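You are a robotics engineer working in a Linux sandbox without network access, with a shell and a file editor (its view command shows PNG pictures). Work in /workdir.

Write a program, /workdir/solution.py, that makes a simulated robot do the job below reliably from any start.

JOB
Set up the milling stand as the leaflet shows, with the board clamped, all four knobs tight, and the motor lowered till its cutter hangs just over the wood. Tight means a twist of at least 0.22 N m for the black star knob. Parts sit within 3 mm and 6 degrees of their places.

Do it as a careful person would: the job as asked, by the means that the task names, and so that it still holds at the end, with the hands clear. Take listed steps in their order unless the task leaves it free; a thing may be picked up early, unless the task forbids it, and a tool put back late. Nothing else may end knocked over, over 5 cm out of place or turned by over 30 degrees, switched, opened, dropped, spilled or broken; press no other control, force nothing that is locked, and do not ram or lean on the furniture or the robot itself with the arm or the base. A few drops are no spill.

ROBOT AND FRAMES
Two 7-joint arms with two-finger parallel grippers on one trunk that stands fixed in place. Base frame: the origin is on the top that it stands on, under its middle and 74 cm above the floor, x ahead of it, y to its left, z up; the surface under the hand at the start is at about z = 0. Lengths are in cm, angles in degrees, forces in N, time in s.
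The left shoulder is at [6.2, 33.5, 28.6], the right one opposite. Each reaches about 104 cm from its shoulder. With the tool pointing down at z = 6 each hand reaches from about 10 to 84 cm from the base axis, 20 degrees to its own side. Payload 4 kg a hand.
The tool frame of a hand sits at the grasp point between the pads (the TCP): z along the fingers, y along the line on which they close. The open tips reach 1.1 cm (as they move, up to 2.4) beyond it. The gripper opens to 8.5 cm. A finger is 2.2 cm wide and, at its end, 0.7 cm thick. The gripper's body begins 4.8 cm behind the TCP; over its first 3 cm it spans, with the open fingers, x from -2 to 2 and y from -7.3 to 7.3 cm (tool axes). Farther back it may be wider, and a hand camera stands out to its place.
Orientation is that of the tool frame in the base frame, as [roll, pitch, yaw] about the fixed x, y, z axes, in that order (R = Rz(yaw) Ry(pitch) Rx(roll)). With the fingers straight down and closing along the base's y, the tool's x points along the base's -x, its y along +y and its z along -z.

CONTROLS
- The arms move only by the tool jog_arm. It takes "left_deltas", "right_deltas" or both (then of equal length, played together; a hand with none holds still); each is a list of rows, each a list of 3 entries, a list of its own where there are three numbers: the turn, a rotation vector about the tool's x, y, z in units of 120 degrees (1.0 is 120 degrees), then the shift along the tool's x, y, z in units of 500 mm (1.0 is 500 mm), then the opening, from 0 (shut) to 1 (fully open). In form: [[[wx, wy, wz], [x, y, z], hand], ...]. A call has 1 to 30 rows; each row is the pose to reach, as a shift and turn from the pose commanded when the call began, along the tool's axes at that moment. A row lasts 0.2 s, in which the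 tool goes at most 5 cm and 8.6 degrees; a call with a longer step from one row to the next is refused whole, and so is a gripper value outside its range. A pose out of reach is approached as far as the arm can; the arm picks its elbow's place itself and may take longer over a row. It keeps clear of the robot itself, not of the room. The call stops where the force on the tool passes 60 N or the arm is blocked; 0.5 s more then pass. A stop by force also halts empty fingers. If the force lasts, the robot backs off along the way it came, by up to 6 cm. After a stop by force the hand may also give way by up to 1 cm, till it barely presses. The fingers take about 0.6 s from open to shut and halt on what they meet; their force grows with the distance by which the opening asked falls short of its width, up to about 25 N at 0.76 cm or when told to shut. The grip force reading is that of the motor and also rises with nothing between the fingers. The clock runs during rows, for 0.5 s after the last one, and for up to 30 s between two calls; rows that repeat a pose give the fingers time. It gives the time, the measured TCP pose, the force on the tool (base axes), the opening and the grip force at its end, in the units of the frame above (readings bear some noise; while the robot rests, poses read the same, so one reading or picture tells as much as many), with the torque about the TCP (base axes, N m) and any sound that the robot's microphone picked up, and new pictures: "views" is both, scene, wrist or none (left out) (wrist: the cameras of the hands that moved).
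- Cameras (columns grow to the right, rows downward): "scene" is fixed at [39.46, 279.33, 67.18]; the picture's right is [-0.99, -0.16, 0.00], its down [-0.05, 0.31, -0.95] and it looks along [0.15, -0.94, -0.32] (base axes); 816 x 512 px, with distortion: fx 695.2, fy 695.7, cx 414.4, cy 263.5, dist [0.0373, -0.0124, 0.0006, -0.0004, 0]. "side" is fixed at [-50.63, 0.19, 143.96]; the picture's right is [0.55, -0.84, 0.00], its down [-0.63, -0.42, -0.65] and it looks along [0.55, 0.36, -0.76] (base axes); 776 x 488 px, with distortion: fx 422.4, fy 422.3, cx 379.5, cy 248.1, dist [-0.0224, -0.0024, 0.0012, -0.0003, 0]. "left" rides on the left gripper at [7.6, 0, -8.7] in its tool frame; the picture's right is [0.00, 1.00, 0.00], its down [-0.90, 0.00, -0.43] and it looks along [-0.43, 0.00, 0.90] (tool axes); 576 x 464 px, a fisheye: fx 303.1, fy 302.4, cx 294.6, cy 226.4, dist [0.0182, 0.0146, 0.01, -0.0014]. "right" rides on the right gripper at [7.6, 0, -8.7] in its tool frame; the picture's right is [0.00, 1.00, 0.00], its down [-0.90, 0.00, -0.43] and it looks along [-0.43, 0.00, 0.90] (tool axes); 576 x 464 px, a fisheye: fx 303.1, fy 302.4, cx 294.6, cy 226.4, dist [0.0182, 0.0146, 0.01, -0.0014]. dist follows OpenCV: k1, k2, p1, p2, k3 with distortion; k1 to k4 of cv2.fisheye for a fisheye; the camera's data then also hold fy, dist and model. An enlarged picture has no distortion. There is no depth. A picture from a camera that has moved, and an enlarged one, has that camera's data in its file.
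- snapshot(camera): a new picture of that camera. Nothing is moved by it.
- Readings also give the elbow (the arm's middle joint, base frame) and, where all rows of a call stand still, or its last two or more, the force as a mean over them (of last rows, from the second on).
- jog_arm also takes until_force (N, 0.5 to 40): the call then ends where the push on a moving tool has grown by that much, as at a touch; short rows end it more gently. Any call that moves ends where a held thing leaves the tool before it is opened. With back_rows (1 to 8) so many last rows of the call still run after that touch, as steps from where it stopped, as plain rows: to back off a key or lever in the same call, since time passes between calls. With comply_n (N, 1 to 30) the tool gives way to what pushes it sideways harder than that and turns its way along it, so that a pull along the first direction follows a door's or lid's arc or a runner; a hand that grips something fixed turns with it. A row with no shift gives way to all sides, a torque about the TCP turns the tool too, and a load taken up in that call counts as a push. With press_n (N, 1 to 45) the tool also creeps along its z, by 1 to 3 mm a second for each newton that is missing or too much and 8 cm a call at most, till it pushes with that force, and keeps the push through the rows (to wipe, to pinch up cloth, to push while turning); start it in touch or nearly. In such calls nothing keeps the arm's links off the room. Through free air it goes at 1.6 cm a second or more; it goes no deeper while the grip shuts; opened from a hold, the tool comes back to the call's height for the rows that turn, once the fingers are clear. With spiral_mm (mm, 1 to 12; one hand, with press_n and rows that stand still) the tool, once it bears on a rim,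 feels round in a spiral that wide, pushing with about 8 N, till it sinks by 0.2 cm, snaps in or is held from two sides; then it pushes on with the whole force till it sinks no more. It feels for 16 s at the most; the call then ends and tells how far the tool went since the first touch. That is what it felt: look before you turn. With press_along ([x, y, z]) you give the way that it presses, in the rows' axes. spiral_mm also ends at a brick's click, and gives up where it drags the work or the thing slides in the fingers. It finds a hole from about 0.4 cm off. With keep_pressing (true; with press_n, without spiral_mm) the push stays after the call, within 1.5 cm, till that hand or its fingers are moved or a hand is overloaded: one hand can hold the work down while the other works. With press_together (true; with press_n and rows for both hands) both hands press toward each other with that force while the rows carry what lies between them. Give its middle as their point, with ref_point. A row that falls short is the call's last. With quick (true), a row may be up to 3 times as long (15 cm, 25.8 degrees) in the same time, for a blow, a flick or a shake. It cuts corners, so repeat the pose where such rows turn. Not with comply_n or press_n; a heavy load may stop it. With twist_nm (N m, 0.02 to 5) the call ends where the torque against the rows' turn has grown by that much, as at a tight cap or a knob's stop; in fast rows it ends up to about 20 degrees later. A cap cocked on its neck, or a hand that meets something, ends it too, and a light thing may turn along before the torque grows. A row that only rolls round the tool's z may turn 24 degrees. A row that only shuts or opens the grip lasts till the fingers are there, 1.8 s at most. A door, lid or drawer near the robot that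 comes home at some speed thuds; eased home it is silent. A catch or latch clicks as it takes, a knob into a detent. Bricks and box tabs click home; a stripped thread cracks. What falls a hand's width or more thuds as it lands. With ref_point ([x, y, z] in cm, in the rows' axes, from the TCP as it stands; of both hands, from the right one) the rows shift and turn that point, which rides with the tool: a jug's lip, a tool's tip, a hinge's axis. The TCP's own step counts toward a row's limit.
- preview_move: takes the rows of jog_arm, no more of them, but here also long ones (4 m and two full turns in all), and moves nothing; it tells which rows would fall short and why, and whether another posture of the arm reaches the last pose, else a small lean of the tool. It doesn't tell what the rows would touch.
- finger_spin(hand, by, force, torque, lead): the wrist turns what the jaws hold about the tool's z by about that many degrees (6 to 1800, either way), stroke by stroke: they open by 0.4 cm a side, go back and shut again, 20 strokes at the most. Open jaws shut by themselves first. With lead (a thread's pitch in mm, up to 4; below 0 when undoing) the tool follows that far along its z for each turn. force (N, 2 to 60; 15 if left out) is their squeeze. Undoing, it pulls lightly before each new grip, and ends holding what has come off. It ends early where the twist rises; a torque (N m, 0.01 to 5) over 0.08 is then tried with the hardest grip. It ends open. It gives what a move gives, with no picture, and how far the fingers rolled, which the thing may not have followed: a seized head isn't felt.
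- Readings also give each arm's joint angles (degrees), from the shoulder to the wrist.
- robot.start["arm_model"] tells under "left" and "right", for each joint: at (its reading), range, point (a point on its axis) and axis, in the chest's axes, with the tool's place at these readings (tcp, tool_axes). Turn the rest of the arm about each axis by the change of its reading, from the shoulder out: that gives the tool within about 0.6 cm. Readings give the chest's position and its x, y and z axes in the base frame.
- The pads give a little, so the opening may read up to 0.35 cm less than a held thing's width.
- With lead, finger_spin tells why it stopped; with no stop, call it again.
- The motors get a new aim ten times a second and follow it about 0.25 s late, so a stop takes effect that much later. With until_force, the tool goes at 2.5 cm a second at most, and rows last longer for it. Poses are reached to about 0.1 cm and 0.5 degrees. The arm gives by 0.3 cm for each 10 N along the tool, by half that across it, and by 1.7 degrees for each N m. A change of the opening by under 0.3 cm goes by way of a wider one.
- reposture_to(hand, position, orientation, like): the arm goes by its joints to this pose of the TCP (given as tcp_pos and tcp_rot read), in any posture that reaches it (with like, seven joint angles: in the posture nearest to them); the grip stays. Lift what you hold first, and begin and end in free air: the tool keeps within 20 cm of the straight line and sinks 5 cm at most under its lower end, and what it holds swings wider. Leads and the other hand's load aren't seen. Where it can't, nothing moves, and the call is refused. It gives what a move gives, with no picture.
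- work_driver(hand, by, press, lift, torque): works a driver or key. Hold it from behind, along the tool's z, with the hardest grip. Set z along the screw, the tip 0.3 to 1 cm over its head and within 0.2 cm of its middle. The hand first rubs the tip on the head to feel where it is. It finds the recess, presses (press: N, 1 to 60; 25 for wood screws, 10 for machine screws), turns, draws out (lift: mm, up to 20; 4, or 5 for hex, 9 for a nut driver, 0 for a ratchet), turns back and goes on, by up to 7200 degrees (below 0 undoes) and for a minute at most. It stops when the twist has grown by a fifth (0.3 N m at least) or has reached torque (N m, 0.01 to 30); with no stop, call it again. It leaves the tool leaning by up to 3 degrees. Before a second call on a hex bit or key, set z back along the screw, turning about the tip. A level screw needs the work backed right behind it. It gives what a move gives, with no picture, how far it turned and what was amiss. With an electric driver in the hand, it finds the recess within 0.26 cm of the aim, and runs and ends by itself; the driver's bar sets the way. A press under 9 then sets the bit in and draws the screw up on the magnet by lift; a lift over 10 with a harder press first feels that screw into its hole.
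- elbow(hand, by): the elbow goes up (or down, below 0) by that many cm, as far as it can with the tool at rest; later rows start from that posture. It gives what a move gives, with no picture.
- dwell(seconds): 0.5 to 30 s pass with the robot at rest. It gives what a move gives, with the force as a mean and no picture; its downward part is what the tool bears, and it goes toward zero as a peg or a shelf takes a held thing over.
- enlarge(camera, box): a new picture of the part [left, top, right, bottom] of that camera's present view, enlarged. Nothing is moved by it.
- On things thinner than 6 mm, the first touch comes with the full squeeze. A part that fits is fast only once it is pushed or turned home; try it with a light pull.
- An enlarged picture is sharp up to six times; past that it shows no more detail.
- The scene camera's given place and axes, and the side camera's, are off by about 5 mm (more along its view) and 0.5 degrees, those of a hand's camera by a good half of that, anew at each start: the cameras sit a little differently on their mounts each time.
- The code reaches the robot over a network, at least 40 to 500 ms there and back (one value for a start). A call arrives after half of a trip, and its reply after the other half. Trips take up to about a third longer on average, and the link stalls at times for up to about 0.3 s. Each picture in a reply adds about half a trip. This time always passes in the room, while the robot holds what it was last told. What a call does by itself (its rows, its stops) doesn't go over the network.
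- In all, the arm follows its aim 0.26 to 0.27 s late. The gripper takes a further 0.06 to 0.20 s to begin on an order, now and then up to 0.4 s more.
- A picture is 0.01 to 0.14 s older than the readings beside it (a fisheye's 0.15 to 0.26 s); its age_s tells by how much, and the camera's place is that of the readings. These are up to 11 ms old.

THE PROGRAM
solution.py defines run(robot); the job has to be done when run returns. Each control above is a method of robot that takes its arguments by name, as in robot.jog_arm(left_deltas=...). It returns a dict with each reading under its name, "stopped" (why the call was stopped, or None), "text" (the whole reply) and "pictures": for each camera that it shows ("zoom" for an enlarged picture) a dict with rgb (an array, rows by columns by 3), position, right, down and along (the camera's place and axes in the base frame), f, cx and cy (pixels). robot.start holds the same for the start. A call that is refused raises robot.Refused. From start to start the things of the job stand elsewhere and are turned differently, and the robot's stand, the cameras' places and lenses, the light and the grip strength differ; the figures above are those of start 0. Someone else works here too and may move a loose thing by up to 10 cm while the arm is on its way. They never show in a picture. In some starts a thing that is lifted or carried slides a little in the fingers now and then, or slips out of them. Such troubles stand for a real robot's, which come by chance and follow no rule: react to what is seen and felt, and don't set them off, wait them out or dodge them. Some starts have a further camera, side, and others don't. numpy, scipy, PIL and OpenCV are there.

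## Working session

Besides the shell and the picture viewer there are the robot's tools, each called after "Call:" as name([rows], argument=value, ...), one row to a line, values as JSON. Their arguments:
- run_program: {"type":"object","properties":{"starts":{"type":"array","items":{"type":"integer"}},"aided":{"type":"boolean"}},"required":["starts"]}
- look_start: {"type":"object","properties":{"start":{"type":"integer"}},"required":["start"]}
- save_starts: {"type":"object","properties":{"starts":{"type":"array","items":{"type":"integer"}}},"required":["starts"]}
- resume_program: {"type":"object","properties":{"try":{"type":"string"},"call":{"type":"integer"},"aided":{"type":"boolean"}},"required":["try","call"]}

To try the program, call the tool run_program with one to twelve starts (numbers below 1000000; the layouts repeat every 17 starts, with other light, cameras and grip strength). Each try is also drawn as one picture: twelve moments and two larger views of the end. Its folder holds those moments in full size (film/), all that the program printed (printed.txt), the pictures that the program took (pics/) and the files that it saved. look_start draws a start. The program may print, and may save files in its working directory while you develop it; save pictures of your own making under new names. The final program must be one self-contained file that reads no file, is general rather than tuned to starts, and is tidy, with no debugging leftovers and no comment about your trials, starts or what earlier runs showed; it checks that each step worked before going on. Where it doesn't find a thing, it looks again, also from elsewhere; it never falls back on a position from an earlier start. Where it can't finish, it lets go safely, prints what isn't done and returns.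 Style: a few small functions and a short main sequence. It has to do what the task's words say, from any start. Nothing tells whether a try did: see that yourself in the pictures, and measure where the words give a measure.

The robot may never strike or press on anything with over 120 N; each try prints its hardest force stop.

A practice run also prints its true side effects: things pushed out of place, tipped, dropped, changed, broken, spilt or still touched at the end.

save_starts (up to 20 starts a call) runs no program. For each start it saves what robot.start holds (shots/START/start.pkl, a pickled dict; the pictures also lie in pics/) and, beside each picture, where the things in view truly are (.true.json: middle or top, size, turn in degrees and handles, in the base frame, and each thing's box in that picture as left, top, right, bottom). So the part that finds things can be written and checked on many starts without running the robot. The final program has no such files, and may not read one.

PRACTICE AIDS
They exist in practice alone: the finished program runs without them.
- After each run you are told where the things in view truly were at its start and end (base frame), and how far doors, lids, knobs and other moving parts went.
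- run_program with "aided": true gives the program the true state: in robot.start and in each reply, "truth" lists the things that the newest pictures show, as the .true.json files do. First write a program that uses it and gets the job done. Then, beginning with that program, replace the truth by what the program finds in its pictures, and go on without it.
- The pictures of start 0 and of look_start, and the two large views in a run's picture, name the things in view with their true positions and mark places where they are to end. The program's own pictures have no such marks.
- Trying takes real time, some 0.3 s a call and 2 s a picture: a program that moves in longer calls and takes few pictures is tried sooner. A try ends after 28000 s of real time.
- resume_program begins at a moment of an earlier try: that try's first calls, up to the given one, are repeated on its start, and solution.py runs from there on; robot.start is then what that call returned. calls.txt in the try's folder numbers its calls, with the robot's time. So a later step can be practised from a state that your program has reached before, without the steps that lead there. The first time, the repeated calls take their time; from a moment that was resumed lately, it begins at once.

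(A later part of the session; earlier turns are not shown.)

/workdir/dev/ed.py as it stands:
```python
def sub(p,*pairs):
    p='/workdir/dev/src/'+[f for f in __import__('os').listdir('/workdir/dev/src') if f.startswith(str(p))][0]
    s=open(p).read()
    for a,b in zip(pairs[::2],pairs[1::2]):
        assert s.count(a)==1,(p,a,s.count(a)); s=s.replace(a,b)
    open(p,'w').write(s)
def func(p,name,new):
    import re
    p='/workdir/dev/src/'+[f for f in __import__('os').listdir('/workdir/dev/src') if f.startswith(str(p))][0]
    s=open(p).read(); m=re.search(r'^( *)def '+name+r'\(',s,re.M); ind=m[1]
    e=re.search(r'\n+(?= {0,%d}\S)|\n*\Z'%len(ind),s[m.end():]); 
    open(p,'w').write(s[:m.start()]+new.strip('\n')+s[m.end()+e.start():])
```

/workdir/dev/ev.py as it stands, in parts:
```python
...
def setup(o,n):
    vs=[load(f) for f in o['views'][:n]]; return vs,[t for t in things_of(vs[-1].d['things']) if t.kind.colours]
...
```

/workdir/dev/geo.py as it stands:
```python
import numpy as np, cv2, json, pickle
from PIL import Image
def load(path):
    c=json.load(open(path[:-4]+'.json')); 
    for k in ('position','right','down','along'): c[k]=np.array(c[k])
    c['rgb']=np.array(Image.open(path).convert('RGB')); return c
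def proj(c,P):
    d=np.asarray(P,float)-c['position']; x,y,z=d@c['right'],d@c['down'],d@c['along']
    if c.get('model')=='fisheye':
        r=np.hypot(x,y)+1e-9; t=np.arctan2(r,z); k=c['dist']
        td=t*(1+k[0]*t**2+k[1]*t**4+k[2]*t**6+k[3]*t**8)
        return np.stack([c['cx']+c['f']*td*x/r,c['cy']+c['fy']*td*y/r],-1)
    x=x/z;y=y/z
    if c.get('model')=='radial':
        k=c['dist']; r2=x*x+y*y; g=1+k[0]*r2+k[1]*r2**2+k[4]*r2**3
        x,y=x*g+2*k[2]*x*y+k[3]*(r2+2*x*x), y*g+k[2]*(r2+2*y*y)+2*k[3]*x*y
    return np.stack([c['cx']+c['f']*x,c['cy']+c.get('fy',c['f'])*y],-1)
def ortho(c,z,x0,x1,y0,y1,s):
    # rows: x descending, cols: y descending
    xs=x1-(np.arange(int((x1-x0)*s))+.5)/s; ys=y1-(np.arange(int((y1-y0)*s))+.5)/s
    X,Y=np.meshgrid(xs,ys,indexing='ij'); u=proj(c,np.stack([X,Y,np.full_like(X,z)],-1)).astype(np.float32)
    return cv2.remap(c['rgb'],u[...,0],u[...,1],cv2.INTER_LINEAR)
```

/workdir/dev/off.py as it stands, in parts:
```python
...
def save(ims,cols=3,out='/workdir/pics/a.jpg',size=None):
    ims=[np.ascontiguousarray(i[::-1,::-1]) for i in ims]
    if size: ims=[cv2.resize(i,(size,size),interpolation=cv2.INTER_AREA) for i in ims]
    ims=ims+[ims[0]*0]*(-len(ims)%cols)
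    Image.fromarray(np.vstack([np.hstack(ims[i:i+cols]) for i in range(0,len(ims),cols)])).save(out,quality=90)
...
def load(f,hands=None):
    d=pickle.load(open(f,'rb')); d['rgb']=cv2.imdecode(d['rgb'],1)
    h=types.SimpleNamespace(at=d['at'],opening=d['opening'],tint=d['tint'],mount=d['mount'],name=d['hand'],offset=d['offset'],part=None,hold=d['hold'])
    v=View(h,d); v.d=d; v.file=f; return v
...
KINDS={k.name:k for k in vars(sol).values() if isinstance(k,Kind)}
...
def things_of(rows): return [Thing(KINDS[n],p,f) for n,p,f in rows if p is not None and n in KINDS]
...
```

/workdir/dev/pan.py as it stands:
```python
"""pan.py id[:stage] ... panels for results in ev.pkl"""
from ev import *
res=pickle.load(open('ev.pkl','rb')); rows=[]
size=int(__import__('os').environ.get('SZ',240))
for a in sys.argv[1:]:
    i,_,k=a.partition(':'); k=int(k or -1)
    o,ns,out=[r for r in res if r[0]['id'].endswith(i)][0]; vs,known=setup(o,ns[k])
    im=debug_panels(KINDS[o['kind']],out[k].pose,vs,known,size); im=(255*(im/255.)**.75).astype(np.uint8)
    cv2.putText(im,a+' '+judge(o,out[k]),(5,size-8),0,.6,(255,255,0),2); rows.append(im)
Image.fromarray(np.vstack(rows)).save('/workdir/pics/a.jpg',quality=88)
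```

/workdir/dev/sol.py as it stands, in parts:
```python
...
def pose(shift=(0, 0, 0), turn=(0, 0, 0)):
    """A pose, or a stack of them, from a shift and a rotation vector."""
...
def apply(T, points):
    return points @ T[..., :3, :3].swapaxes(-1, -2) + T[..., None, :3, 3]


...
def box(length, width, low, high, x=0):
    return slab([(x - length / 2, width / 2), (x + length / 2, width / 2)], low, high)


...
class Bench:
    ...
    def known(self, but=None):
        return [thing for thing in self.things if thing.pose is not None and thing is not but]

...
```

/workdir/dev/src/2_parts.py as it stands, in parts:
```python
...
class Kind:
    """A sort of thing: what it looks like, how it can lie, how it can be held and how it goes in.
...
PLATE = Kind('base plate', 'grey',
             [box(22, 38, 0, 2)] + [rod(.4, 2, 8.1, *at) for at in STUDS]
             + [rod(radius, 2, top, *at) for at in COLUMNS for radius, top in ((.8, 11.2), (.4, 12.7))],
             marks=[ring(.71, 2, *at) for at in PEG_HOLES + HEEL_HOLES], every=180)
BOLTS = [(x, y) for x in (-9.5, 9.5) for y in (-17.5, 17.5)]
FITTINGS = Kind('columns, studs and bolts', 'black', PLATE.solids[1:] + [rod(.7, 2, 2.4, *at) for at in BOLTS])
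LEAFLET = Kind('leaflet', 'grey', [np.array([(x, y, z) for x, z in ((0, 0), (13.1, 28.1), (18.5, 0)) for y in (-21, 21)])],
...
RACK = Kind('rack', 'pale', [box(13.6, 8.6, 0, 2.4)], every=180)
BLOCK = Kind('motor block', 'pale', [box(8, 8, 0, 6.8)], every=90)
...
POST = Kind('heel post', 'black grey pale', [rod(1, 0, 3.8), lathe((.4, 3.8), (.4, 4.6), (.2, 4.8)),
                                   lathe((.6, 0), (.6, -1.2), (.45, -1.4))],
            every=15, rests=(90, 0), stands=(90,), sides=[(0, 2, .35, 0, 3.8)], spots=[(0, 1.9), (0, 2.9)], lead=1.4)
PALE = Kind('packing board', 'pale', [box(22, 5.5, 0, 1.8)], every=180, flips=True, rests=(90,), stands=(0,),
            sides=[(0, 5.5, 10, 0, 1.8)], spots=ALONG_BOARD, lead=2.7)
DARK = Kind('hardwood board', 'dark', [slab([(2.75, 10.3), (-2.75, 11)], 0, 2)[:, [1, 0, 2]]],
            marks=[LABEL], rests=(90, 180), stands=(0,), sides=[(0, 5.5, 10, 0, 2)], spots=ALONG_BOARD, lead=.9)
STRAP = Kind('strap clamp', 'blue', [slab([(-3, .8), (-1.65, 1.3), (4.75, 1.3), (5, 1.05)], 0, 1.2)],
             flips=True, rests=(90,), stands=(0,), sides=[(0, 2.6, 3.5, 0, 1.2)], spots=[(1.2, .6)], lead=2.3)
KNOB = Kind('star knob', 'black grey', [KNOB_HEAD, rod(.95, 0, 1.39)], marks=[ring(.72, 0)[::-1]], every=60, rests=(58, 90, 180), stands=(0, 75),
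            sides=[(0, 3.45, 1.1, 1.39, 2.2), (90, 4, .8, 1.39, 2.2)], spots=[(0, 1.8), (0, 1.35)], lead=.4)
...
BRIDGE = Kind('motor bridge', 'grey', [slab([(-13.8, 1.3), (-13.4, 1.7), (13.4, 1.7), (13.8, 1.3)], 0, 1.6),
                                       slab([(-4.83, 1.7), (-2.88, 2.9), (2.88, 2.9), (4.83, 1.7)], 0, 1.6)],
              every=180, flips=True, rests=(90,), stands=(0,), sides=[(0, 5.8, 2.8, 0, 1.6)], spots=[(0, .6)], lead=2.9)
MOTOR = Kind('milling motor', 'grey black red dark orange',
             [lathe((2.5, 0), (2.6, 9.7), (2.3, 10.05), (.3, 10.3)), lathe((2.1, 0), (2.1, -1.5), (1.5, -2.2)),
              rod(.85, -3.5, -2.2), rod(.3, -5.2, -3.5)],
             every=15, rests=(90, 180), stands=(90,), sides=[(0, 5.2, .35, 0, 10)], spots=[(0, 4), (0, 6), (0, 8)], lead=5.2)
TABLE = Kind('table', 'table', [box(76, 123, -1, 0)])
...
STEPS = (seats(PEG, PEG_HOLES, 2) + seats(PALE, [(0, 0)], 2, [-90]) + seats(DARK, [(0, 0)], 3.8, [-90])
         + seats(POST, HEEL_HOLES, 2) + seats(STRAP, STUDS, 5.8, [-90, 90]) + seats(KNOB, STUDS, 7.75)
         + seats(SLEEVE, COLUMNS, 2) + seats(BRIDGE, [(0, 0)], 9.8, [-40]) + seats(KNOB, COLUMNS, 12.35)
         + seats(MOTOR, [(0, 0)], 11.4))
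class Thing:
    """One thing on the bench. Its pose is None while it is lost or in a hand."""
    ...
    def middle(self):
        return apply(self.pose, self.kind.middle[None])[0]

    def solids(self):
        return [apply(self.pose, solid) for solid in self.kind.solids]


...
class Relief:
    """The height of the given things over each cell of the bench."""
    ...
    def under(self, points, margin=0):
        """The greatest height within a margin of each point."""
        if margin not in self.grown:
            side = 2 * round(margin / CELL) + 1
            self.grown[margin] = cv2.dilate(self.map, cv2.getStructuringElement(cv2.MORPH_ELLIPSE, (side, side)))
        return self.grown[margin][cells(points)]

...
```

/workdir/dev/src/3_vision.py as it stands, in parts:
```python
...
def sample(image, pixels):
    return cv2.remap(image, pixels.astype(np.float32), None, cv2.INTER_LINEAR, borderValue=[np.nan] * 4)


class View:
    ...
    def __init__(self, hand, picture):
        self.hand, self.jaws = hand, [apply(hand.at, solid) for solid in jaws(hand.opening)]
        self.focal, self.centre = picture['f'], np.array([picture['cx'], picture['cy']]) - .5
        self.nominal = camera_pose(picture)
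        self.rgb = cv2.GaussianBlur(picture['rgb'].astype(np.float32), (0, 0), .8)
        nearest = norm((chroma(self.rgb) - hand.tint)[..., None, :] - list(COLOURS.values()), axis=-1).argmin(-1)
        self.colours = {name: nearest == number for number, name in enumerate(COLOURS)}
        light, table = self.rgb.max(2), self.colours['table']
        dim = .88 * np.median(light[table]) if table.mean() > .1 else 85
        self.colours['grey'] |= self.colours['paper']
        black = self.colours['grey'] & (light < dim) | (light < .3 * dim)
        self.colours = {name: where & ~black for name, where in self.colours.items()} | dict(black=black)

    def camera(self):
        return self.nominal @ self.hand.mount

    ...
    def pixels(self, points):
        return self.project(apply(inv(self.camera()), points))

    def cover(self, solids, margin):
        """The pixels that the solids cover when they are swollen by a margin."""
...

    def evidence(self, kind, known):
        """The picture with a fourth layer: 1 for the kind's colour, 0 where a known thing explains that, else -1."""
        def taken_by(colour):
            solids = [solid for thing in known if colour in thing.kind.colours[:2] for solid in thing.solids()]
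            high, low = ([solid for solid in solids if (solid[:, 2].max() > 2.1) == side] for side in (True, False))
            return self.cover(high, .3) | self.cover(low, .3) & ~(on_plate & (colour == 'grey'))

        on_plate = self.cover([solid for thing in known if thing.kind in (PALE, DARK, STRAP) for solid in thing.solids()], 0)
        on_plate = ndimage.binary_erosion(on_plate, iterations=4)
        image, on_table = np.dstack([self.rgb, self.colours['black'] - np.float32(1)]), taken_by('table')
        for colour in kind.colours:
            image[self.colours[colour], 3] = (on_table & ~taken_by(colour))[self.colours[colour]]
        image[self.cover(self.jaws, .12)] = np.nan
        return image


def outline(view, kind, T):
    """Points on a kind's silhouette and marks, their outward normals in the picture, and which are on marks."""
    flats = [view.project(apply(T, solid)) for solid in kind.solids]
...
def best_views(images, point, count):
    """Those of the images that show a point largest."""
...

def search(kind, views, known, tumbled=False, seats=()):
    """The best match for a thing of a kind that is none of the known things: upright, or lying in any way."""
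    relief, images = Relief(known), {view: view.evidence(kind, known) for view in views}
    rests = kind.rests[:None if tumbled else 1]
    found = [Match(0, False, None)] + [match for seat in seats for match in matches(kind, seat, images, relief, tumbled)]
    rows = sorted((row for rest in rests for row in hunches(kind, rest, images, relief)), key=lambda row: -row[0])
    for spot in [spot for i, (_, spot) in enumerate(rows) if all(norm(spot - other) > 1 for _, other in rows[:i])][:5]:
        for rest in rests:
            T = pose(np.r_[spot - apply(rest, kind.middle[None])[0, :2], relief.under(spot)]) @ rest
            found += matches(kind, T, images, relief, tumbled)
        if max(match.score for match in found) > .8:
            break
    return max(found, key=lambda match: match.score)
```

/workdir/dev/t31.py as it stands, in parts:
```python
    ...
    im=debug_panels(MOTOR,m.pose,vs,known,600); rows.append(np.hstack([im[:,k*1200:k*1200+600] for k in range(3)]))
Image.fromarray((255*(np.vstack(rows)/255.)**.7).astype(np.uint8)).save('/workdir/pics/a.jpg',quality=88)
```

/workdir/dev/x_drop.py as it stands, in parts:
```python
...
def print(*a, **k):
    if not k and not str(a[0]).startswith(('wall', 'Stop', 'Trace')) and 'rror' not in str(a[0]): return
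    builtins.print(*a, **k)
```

```bash
cd /workdir/dev; export OMP_NUM_THREADS=1 OPENBLAS_NUM_THREADS=1; time python3 ev.py 'peg|post|sleeve|strap|board'
```

```text
1003_6 boar | 0.93/180 e2.3 t169 5s | 0.68/167 ok 11s
1003_8n post | 0.84/64 e1.3 t90 2s | 0.80/90 ok 3s
1003_10 clam | 0.88/156 e0.4 t0 1s | 0.96/0 ok 3s
1004_1 peg | 0.34/91 e12.3 t90 8s | 0.34/91 e12.3 t90 13s
1004_7 post | 0.62/43 e28.0 t90 8s | 0.82/42 e27.8 t90 6s
1006_5 boar | 0.82/64 e1.7 t10 2s | 0.89/11 ok 4s
1006_7 post | 0.71/90 e25.3 t0 7s | 0.57/0 e1.4 t0 14s
1006_9 clam | 0.95/0 e2.4 t128 2s | 0.80/0 e2.4 t128 3s
1007_7 post | 0.81/90 e0.6 t71 3s | 0.66/71 ok 13s
1008_6 boar | 1.08/0 e0.3 t9 2s | 1.03/0 e0.3 t9 5s
1008_8 post | 0.81/90 e0.9 t114 2s | 0.69/0 e17.7 t114 14s
1008_10 clam | 0.88/9 e0.3 t0 2s | 0.99/0 ok 3s
1009_5 boar | 0.78/0 e0.3 t9 4s | 0.88/9 ok 4s
1009_6 boar | 1.00/0 e0.4 t0 3s | 1.14/0 ok 6s
1009_7 post | 0.76/90 e25.2 t0 8s | 0.59/0 e1.4 t0 16s
1009_8 post | 0.59/0 e53.7 t90 9s | 0.45/83 e59.8 t90 17s
1010_4 peg | 0.98/0 e1.6 t0 3s | 0.92/0 ok 4s
1010_6 boar | 0.81/130 e0.8 t26 3s | 0.95/27 ok 6s
1010_9 clam | 0.99/0 e57.0 t9 3s | 0.99/0 e57.0 t9 3s
1011_8 post | 0.68/0 e13.1 t0 9s | 0.42/0 ok 17s
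1012_5 boar | 0.85/81 e10.5 t11 2s | 0.89/11 ok 7s
1012_5n boar | 0.84/54 e9.8 t11 2s | 0.89/10 ok 5s
1012_6 boar | 1.08/0 e0.1 t10 3s | 1.09/10 ok 5s
1012_8 post | 0.73/90 ok 8s | 0.70/0 e14.4 t90 16s
1014_6 boar | 0.65/24 e0.6 t180 4s | 0.75/180 ok 5s
1014_8 post | 0.69/90 ok 8s | 0.53/90 ok 13s
107 cases
real	9m0.118s
user	16m51.148s
sys	0m45.258s
```

```bash
cd /workdir/dev; export OMP_NUM_THREADS=1 OPENBLAS_NUM_THREADS=1; cat > tru.py <<'EOF'
"""crops round the true place in the first views"""
from ev import *
rows=[]; size=200
for i in sys.argv[1:]:
    o=[o for o in S if o['id'].endswith(i)][0]; vs,known=setup(o,12); kind=KINDS[o['kind']]
    print(i,[(t['centre'],t['tilt']) for t in o['truth']],o['spot'].round(0), 'plate y',known[1].pose[1,3].round(0))
    c=np.array(o['truth'][0]['centre']); ims={v:v.evidence(kind,known) for v in vs}; out=[]
    for v in vs[:2]+[v for v in best_views(ims,c,4) if v not in vs[:2]][:2]:
        u=v.pixels(c[None])[0]; r=max(kind.size*1.*v.focal/norm(v.camera()[:3,3]-c),25); k=size/2/r
        M=np.array([[k,0,size/2-k*u[0]],[0,k,size/2-k*u[1]]])
        a=cv2.warpAffine(v.rgb,M,(size,size)).clip(0,255); a=(255*(a/255)**.7).astype(np.uint8); e=cv2.warpAffine(np.nan_to_num(ims[v][...,3],nan=-2),M,(size,size),flags=0,borderValue=-2)
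        out+=[a,np.array([(0,0,90),(0,0,0),(110,110,110),(255,255,255)],np.uint8)[(e+2).astype(int)]]
    im=np.hstack(out+[out[0]*0]*(8-len(out))); cv2.putText(im,i,(5,size-8),0,.6,(255,255,0),2); rows.append(im)
Image.fromarray(np.vstack(rows)).save('/workdir/pics/a.jpg',quality=88)
EOF
python3 tru.py 1004_1 1004_7 1006_7 1008_8 1009_8 1011_8 1012_8 1014_8
```

```text
1004_1 [([50.2, 36.6, 1.2], 90)] [47. 33. 22.] plate y 20.0
1004_7 [([50.8, 41.8, 1.0], 90)] [49. 37. 22.] plate y 20.0
1006_7 [([47.3, 14.4, 4.1], 0), ([45.2, 6.9, 5.5], 0)] [39. -2. 22.] plate y -20.0
1008_8 [([34.8, 41.0, 1.8], 114)] [29. 33. 22.] plate y 20.0
1009_8 [([-0.7, 27.2, 1.0], 90)] [28. -4. 22.] plate y -20.0
1011_8 [([31.5, 36.8, 5.1], 0)] [29. 33. 22.] plate y 20.0
1012_8 [([28.9, 38.4, 3.0], 90)] [29. 33. 22.] plate y 20.0
1014_8 [([27.1, 15.0, 3.0], 90)] [28. 15. 22.] plate y -0.0
```

View /workdir/pics/a.jpg

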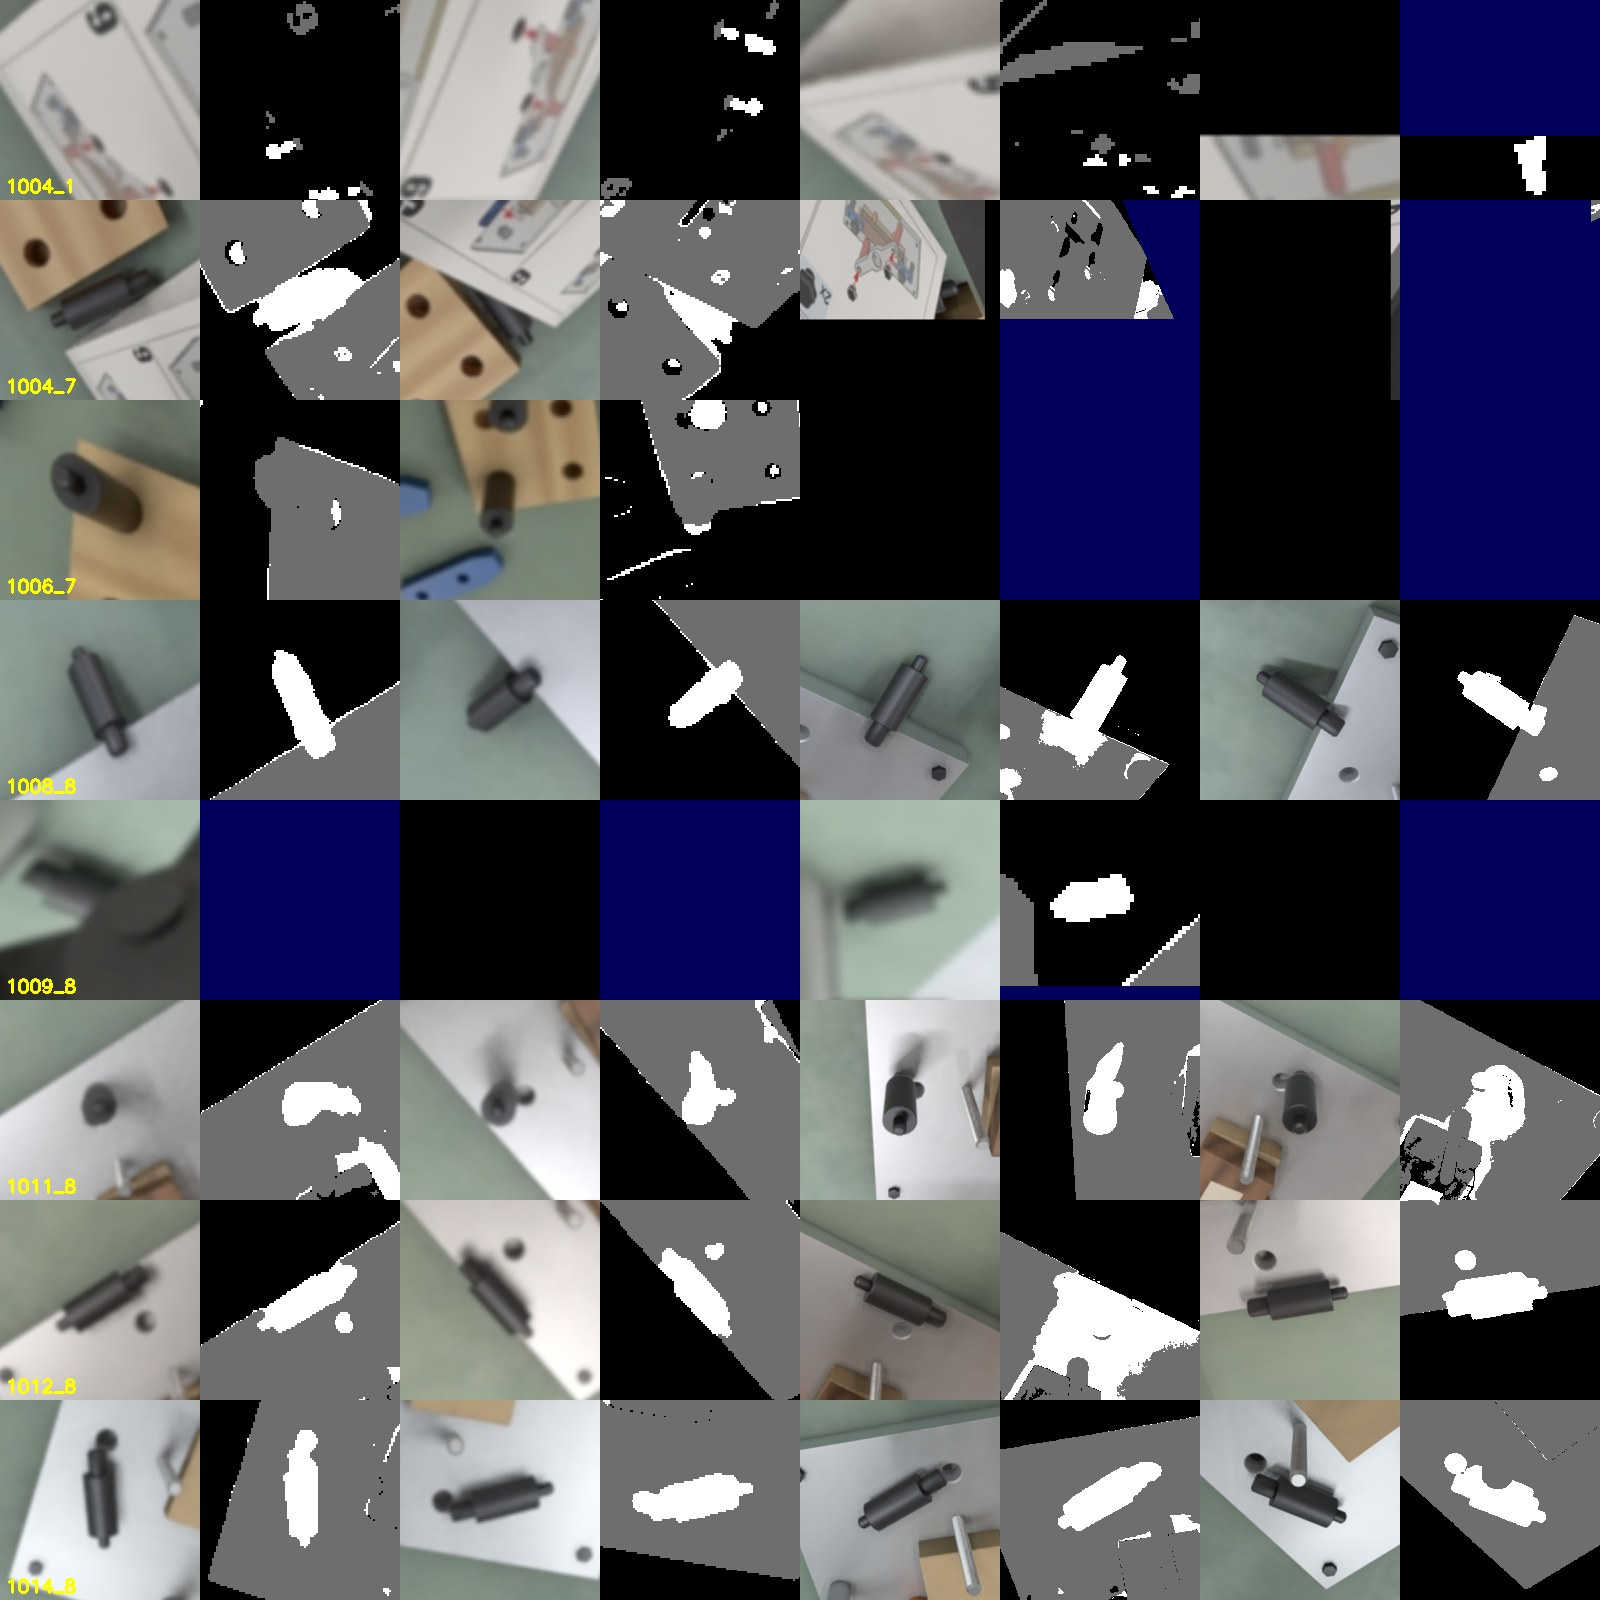

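```bash
cd /workdir/dev; export OMP_NUM_THREADS=1 OPENBLAS_NUM_THREADS=1; cat > t32.py <<'EOF'
from off import *
import random
random.seed(1)
fs=[f for r in glob.glob('../runs/014_start*') for f in random.sample(sorted(glob.glob(r+'/v*.pkl'))[14:],8)]
A={k:[] for k in('post','knob','plate')}; per=[]
for f in fs:
    v=load(f)
    if v.d['held']: continue
    known=[t for t in things_of(v.d['things']) if t.kind.colours]; light=v.rgb.max(2); tab=v.colours['table']
    if tab.mean()<.1: continue
    rel=light/np.median(light[tab]); jaw=v.cover(v.jaws,.3); grey=v.colours['grey']|v.colours['black']
    for name,kind in(('post',POST),('knob',KNOB)):
        for t in known:
            if t.kind is kind and norm(t.middle()-v.camera()[:3,3])<30:
                m=ndimage.binary_erosion(v.cover(t.solids()[:1],0),iterations=4)&~jaw&grey&~v.cover([s for o in known if o is not t and o.kind not in(TABLE,PLATE,RACK,BRIDGE) for s in o.solids()],.2)
                if m.sum()>200: A[name].append(np.percentile(rel[m],(10,50,90)))
    m=ndimage.binary_erosion(v.cover([apply(known[1].pose,box(22,38,1.99,2))],0),iterations=4)&~jaw&grey&~v.cover([s for o in known if o.kind not in(TABLE,PLATE) for s in o.solids()]+[apply(known[1].pose,k) for k in PLATE.marks],.3)
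    if m.sum()>5000: A['plate'].append(np.percentile(rel[m],(1,5,20,50)))
for k,a in A.items(): print(k,len(a)); print(np.percentile(a,(5,25,50,75,95),axis=0).round(2).T)
EOF
python3 t32.py
```

```text
post 19
[[0.12 0.14 0.18 0.19 0.25]
 [0.2  0.26 0.33 0.41 0.59]
 [0.28 0.5  0.61 0.7  0.82]]
knob 23
[[0.19 0.21 0.28 0.32 0.45]
 [0.34 0.43 0.51 0.55 0.68]
 [0.44 0.57 0.67 0.73 0.89]]
plate 48
[[0.54 0.69 0.81 0.96 1.3 ]
 [0.73 0.79 0.96 1.08 1.5 ]
 [0.8  1.04 1.16 1.34 1.78]
 [0.87 1.16 1.4  1.61 2.37]]
```

```bash
cd /workdir/dev; export OMP_NUM_THREADS=1 OPENBLAS_NUM_THREADS=1; python3 - <<'EOF'
from ed import *
sub(3,'''dim = .88 * np.median(light[table]) if table.mean() > .1 else 85''','''dim = .7 * (np.median(light[table]) if table.mean() > .1 else 95)''','(light < .3 * dim)','(light < .38 * dim)')
EOF
time python3 ev.py 'post|knob'
```

```text
1003_7 post | 0.62/90 e37.9 t16 7s | 0.64/90 ok 13s
1003_8n post | 0.85/59 e1.9 t90 2s | 0.80/90 ok 4s
1003_12n knob | 0.83/107 [40.9, -8.4, -0.2] 2s | 0.89/180 [31.3, -4.1, 1.2] 3s
1003_12 knob | 1.28/180 [31.9, -6.2, 1.2] 2s | 0.99/180 [31.9, -6.2, 1.2] 4s
1004_7 post | 0.80/43 e27.7 t90 6s | 0.82/42 e27.8 t90 6s
1004_11 knob | 1.42/180 [36.3, 6.0, 3.2] 8s | 1.20/180 [36.3, 6.0, 3.2] 12s
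1006_7 post | 0.71/90 e25.3 t0 8s | 0.57/90 e22.0 t0 13s
1006_11 knob | 0.87/0 [33.8, -35.8, 3.2] 3s | 0.92/58 [33.6, -36.1, 3.5] 4s
1006_12 knob | 0.73/90 e40.2 t90 10s | 0.73/90 e40.1 t90 13s
1007_7 post | 0.82/90 e0.6 t71 2s | 0.66/71 ok 14s
1007_11 knob | 0.82/55 [47.5, -10.6, 1.5] 3s | 0.83/58 [47.5, -10.5, 1.5] 4s
1007_12 knob | 0.95/0 [25.6, 14.4, 1.2] 2s | 0.85/0 [25.6, 14.4, 1.2] 4s
1008_8 post | 0.82/90 e0.9 t114 2s | 0.70/0 e17.7 t114 14s
1008_11 knob | 0.73/58 [32.5, -8.6, 1.5] 8s | 0.75/58 [32.6, -8.7, 1.5] 11s
1008_16n knob | 0.50/86 [33.2, 26.5, 2.1] 9s | 0.64/90 [34.4, 26.9, 3.8] 11s
1009_7 post | 0.75/90 e28.9 t0 6s | 0.59/0 e1.4 t0 14s
1009_8 post | 0.59/0 e53.7 t90 6s | 0.52/99 e59.2 t90 13s
1009_11 knob | 0.91/0 [28.2, -46.7, 1.2] 5s | 0.85/58 [33.6, -43.0, 1.5] 3s
1009_12 knob | 0.79/0 [38.2, -16.0, 3.2] 9s | 0.81/90 [34.8, -28.6, 3.8] 11s
1010_12 knob | 1.26/180 [38.8, -20.5, 3.2] 4s | 1.14/180 [38.7, -20.6, 3.2] 9s
1010_17 knob | 1.26/180 e16.1 t0 3s | 0.98/180 e16.2 t0 5s
1011_12 knob | 0.97/0 [29.0, -2.1, 1.2] 2s | 0.65/0 [29.0, -2.1, 1.2] 13s
1011_16 knob | 0.89/0 [29.1, -2.2, 1.2] 2s | 1.14/180 [17.4, -2.8, 1.2] 7s
1012_8 post | 0.79/90 ok 7s | 0.68/0 e14.4 t90 11s
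1012_11 knob | 0.76/100 [30.3, 27.4, 4.8] 8s | 0.76/100 [30.3, 27.4, 4.8] 12s
1012_12 knob | 1.05/180 ok 6s | 0.87/0 e47.7 t180 14s
1012_12n knob | 0.92/58 e26.6 t90 2s | 0.83/58 e26.8 t90 3s
1013_12 knob | 0.58/58 [34.9, -4.9, 3.5] 8s | 0.51/58 [34.9, -4.9, 3.5] 12s
1014_11 knob | 0.80/58 [38.8, -20.9, 1.5] 8s | 0.78/52 [38.9, -20.9, 1.2] 12s
1014_12 knob | 0.81/58 e4.4 t90 3s | 0.74/52 e4.5 t90 11s
47 cases
real	5m58.802s
user	11m15.402s
sys	0m19.597s
```

```bash
cd /workdir/dev; export OMP_NUM_THREADS=1 OPENBLAS_NUM_THREADS=1; SZ=200 python3 pan.py 1003_7:0 1004_7 1006_7:0 1008_8 1009_7:0 1009_7 1012_8 1007_7 1012_11 1013_12
```

```text
(no output)
```

View /workdir/pics/a.jpg

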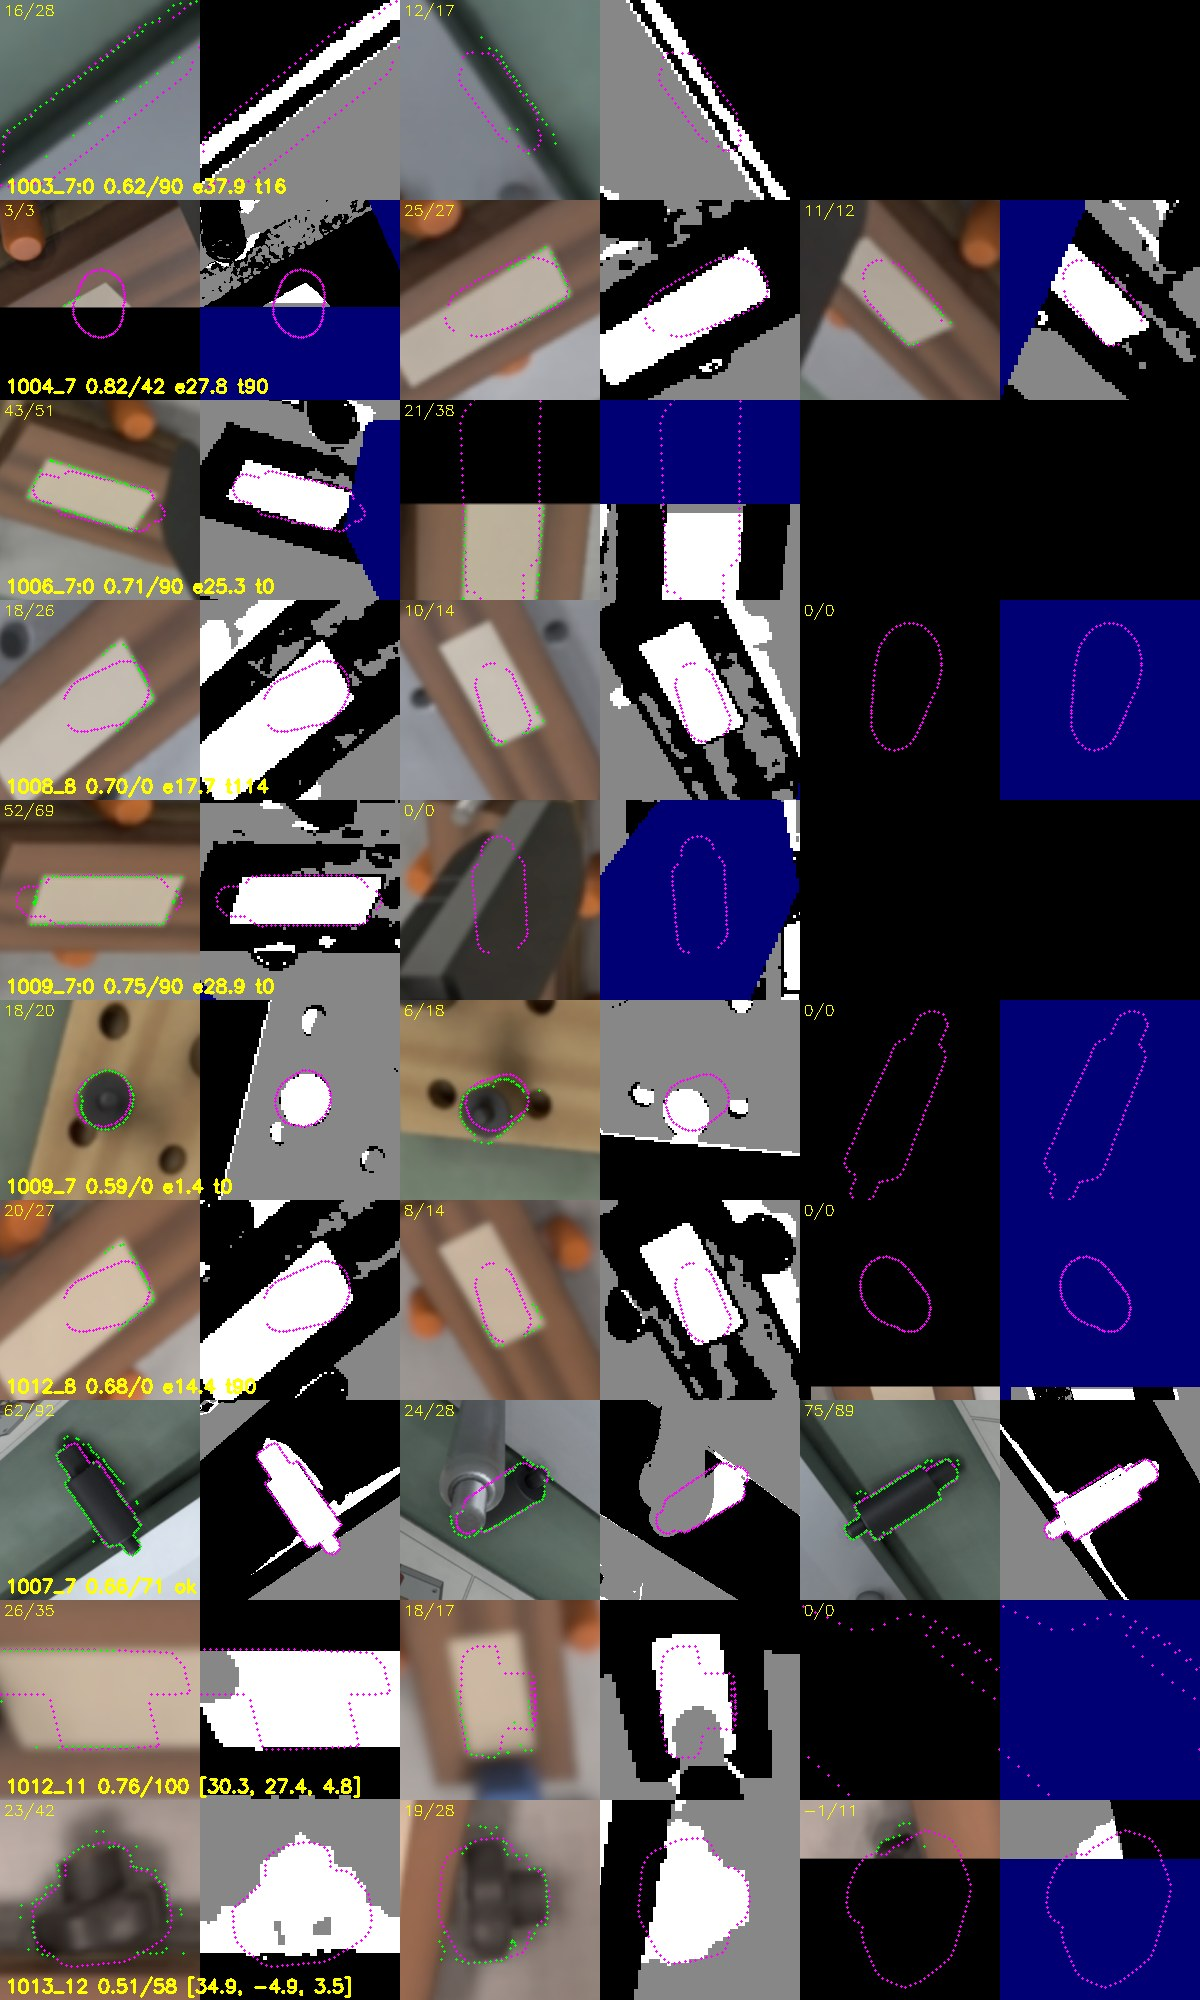

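```bash
cd /workdir/dev; export OMP_NUM_THREADS=1 OPENBLAS_NUM_THREADS=1; python3 - <<'EOF'
from ed import *
func(3,'evidence','''
    def evidence(self, kind, known):
        """The picture with a fourth layer: 1 for the kind's colour, 0 where a known thing explains that, else -1."""
        def cover_of(things, margin=.3):
            return self.cover([solid for thing in things for solid in thing.solids()], margin)

        image = np.dstack([self.rgb, self.colours['black'] - np.float32(1)])
        marks = self.cover([apply(thing.pose, mark) for thing in known for mark in thing.kind.marks], .3)
        table, plate, boards = (cover_of(thing for thing in known if thing.kind in kinds)
                                for kinds in ([TABLE], [PLATE], [PALE, DARK, STRAP]))
        for colour in kind.colours:
            taken = marks | cover_of(thing for thing in known if colour in thing.kind.colours[:2] and thing.kind is not PLATE)
            if colour == 'grey':
                taken |= plate & ~ndimage.binary_erosion(boards, iterations=10)
            image[self.colours[colour], 3] = (table & ~taken)[self.colours[colour]]
        image[self.cover(self.jaws, .12)] = np.nan
        return image
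''')
sub(2,"FITTINGS = Kind('columns, studs and bolts', 'black',","FITTINGS = Kind('columns, studs and bolts', 'black grey',")
sub(3,'''        if max(match.score for match in found) > .8:
''','''        found = [match for match in found if match.pose is None or not buried(kind, match.pose, relief)]
        if max(match.score for match in found) > .8:
''','''def search(''','''def buried(kind, T, relief):
    points = apply(T, kind.points())
    return np.mean(points[:, 2] < relief.under(points) - .4) > .45


def search(''')
EOF
python3 - <<'EOF'
from off import *
for k,T in STEPS:
    th=[Thing(PLATE,np.eye(4))]; p=apply(T,k.points()); print(k.name,np.mean(p[:,2]<Relief(th).under(p)-.4).round(2),len(p),end='; ')
p=apply(pose(6.8*Z),MOTOR.points()); print(np.mean(p[:,2]<Relief([Thing(BLOCK,np.eye(4))]).under(p)-.4))
EOF
time python3 ev.py '(1003_7|1004_7|1006_7|1008_8|1009_7|1012_8|1012_11|1011_8|1014_8|1010_15|1011_18|1013_15) '
```

```text
stop peg 0.28 190; stop peg 0.28 190; stop peg 0.28 190; stop peg 0.28 190; packing board 0.0 261; hardwood board 0.0 239; heel post 0.21 249; heel post 0.21 249; strap clamp 0.0 68; strap clamp 0.0 68; star knob 0.0 252; star knob 0.0 252; depth sleeve 0.14 127; depth sleeve 0.19 127; motor bridge 0.0 634; star knob 0.0 252; star knob 0.0 252; milling motor 0.0 680; 0.3161764705882353
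1003_7 post | 0.74/90 e9.9 t90 6s | 0.64/90 ok 13s
1004_7 post | 0.65/65 e2.6 t90 6s | 0.72/36 e5.8 t90 13s
1006_7 post | 0.57/0 e1.4 t0 6s | 0.57/0 e1.4 t0 10s
1008_8 post | 0.82/90 e0.9 t114 2s | 0.66/114 ok 12s
1009_7 post | 0.72/90 e34.9 t0 5s | 0.59/0 e1.4 t0 13s
1010_15 brid | 0.73/0 e2.1 t7 3s | 0.76/138 e0.9 t7 7s
1011_8 post | 0.66/90 e8.0 t0 7s | 0.78/0 ok 11s
1011_18 moto | 0.57/45 e3.8 t93 6s | 0.59/90 e0.4 t93 17s
1012_8 post | 0.79/90 ok 6s | 0.59/90 ok 18s
1012_11 knob | 0.76/63 [42.3, -7.7, 1.1] 11s | 0.72/58 [30.8, -4.9, 1.5] 18s
1013_15 brid | 1.00/90 ok 3s | 0.81/90 e5.4 t90 6s
12 cases
real	2m2.813s
user	3m46.552s
sys	0m5.208s
```

```bash
cd /workdir/dev; export OMP_NUM_THREADS=1 OPENBLAS_NUM_THREADS=1; SZ=200 python3 pan.py 1003_7:0 1004_7 1009_7:0 1011_8:0 1012_11:0 1012_8 1010_15 1013_15
```

```text
(no output)
```

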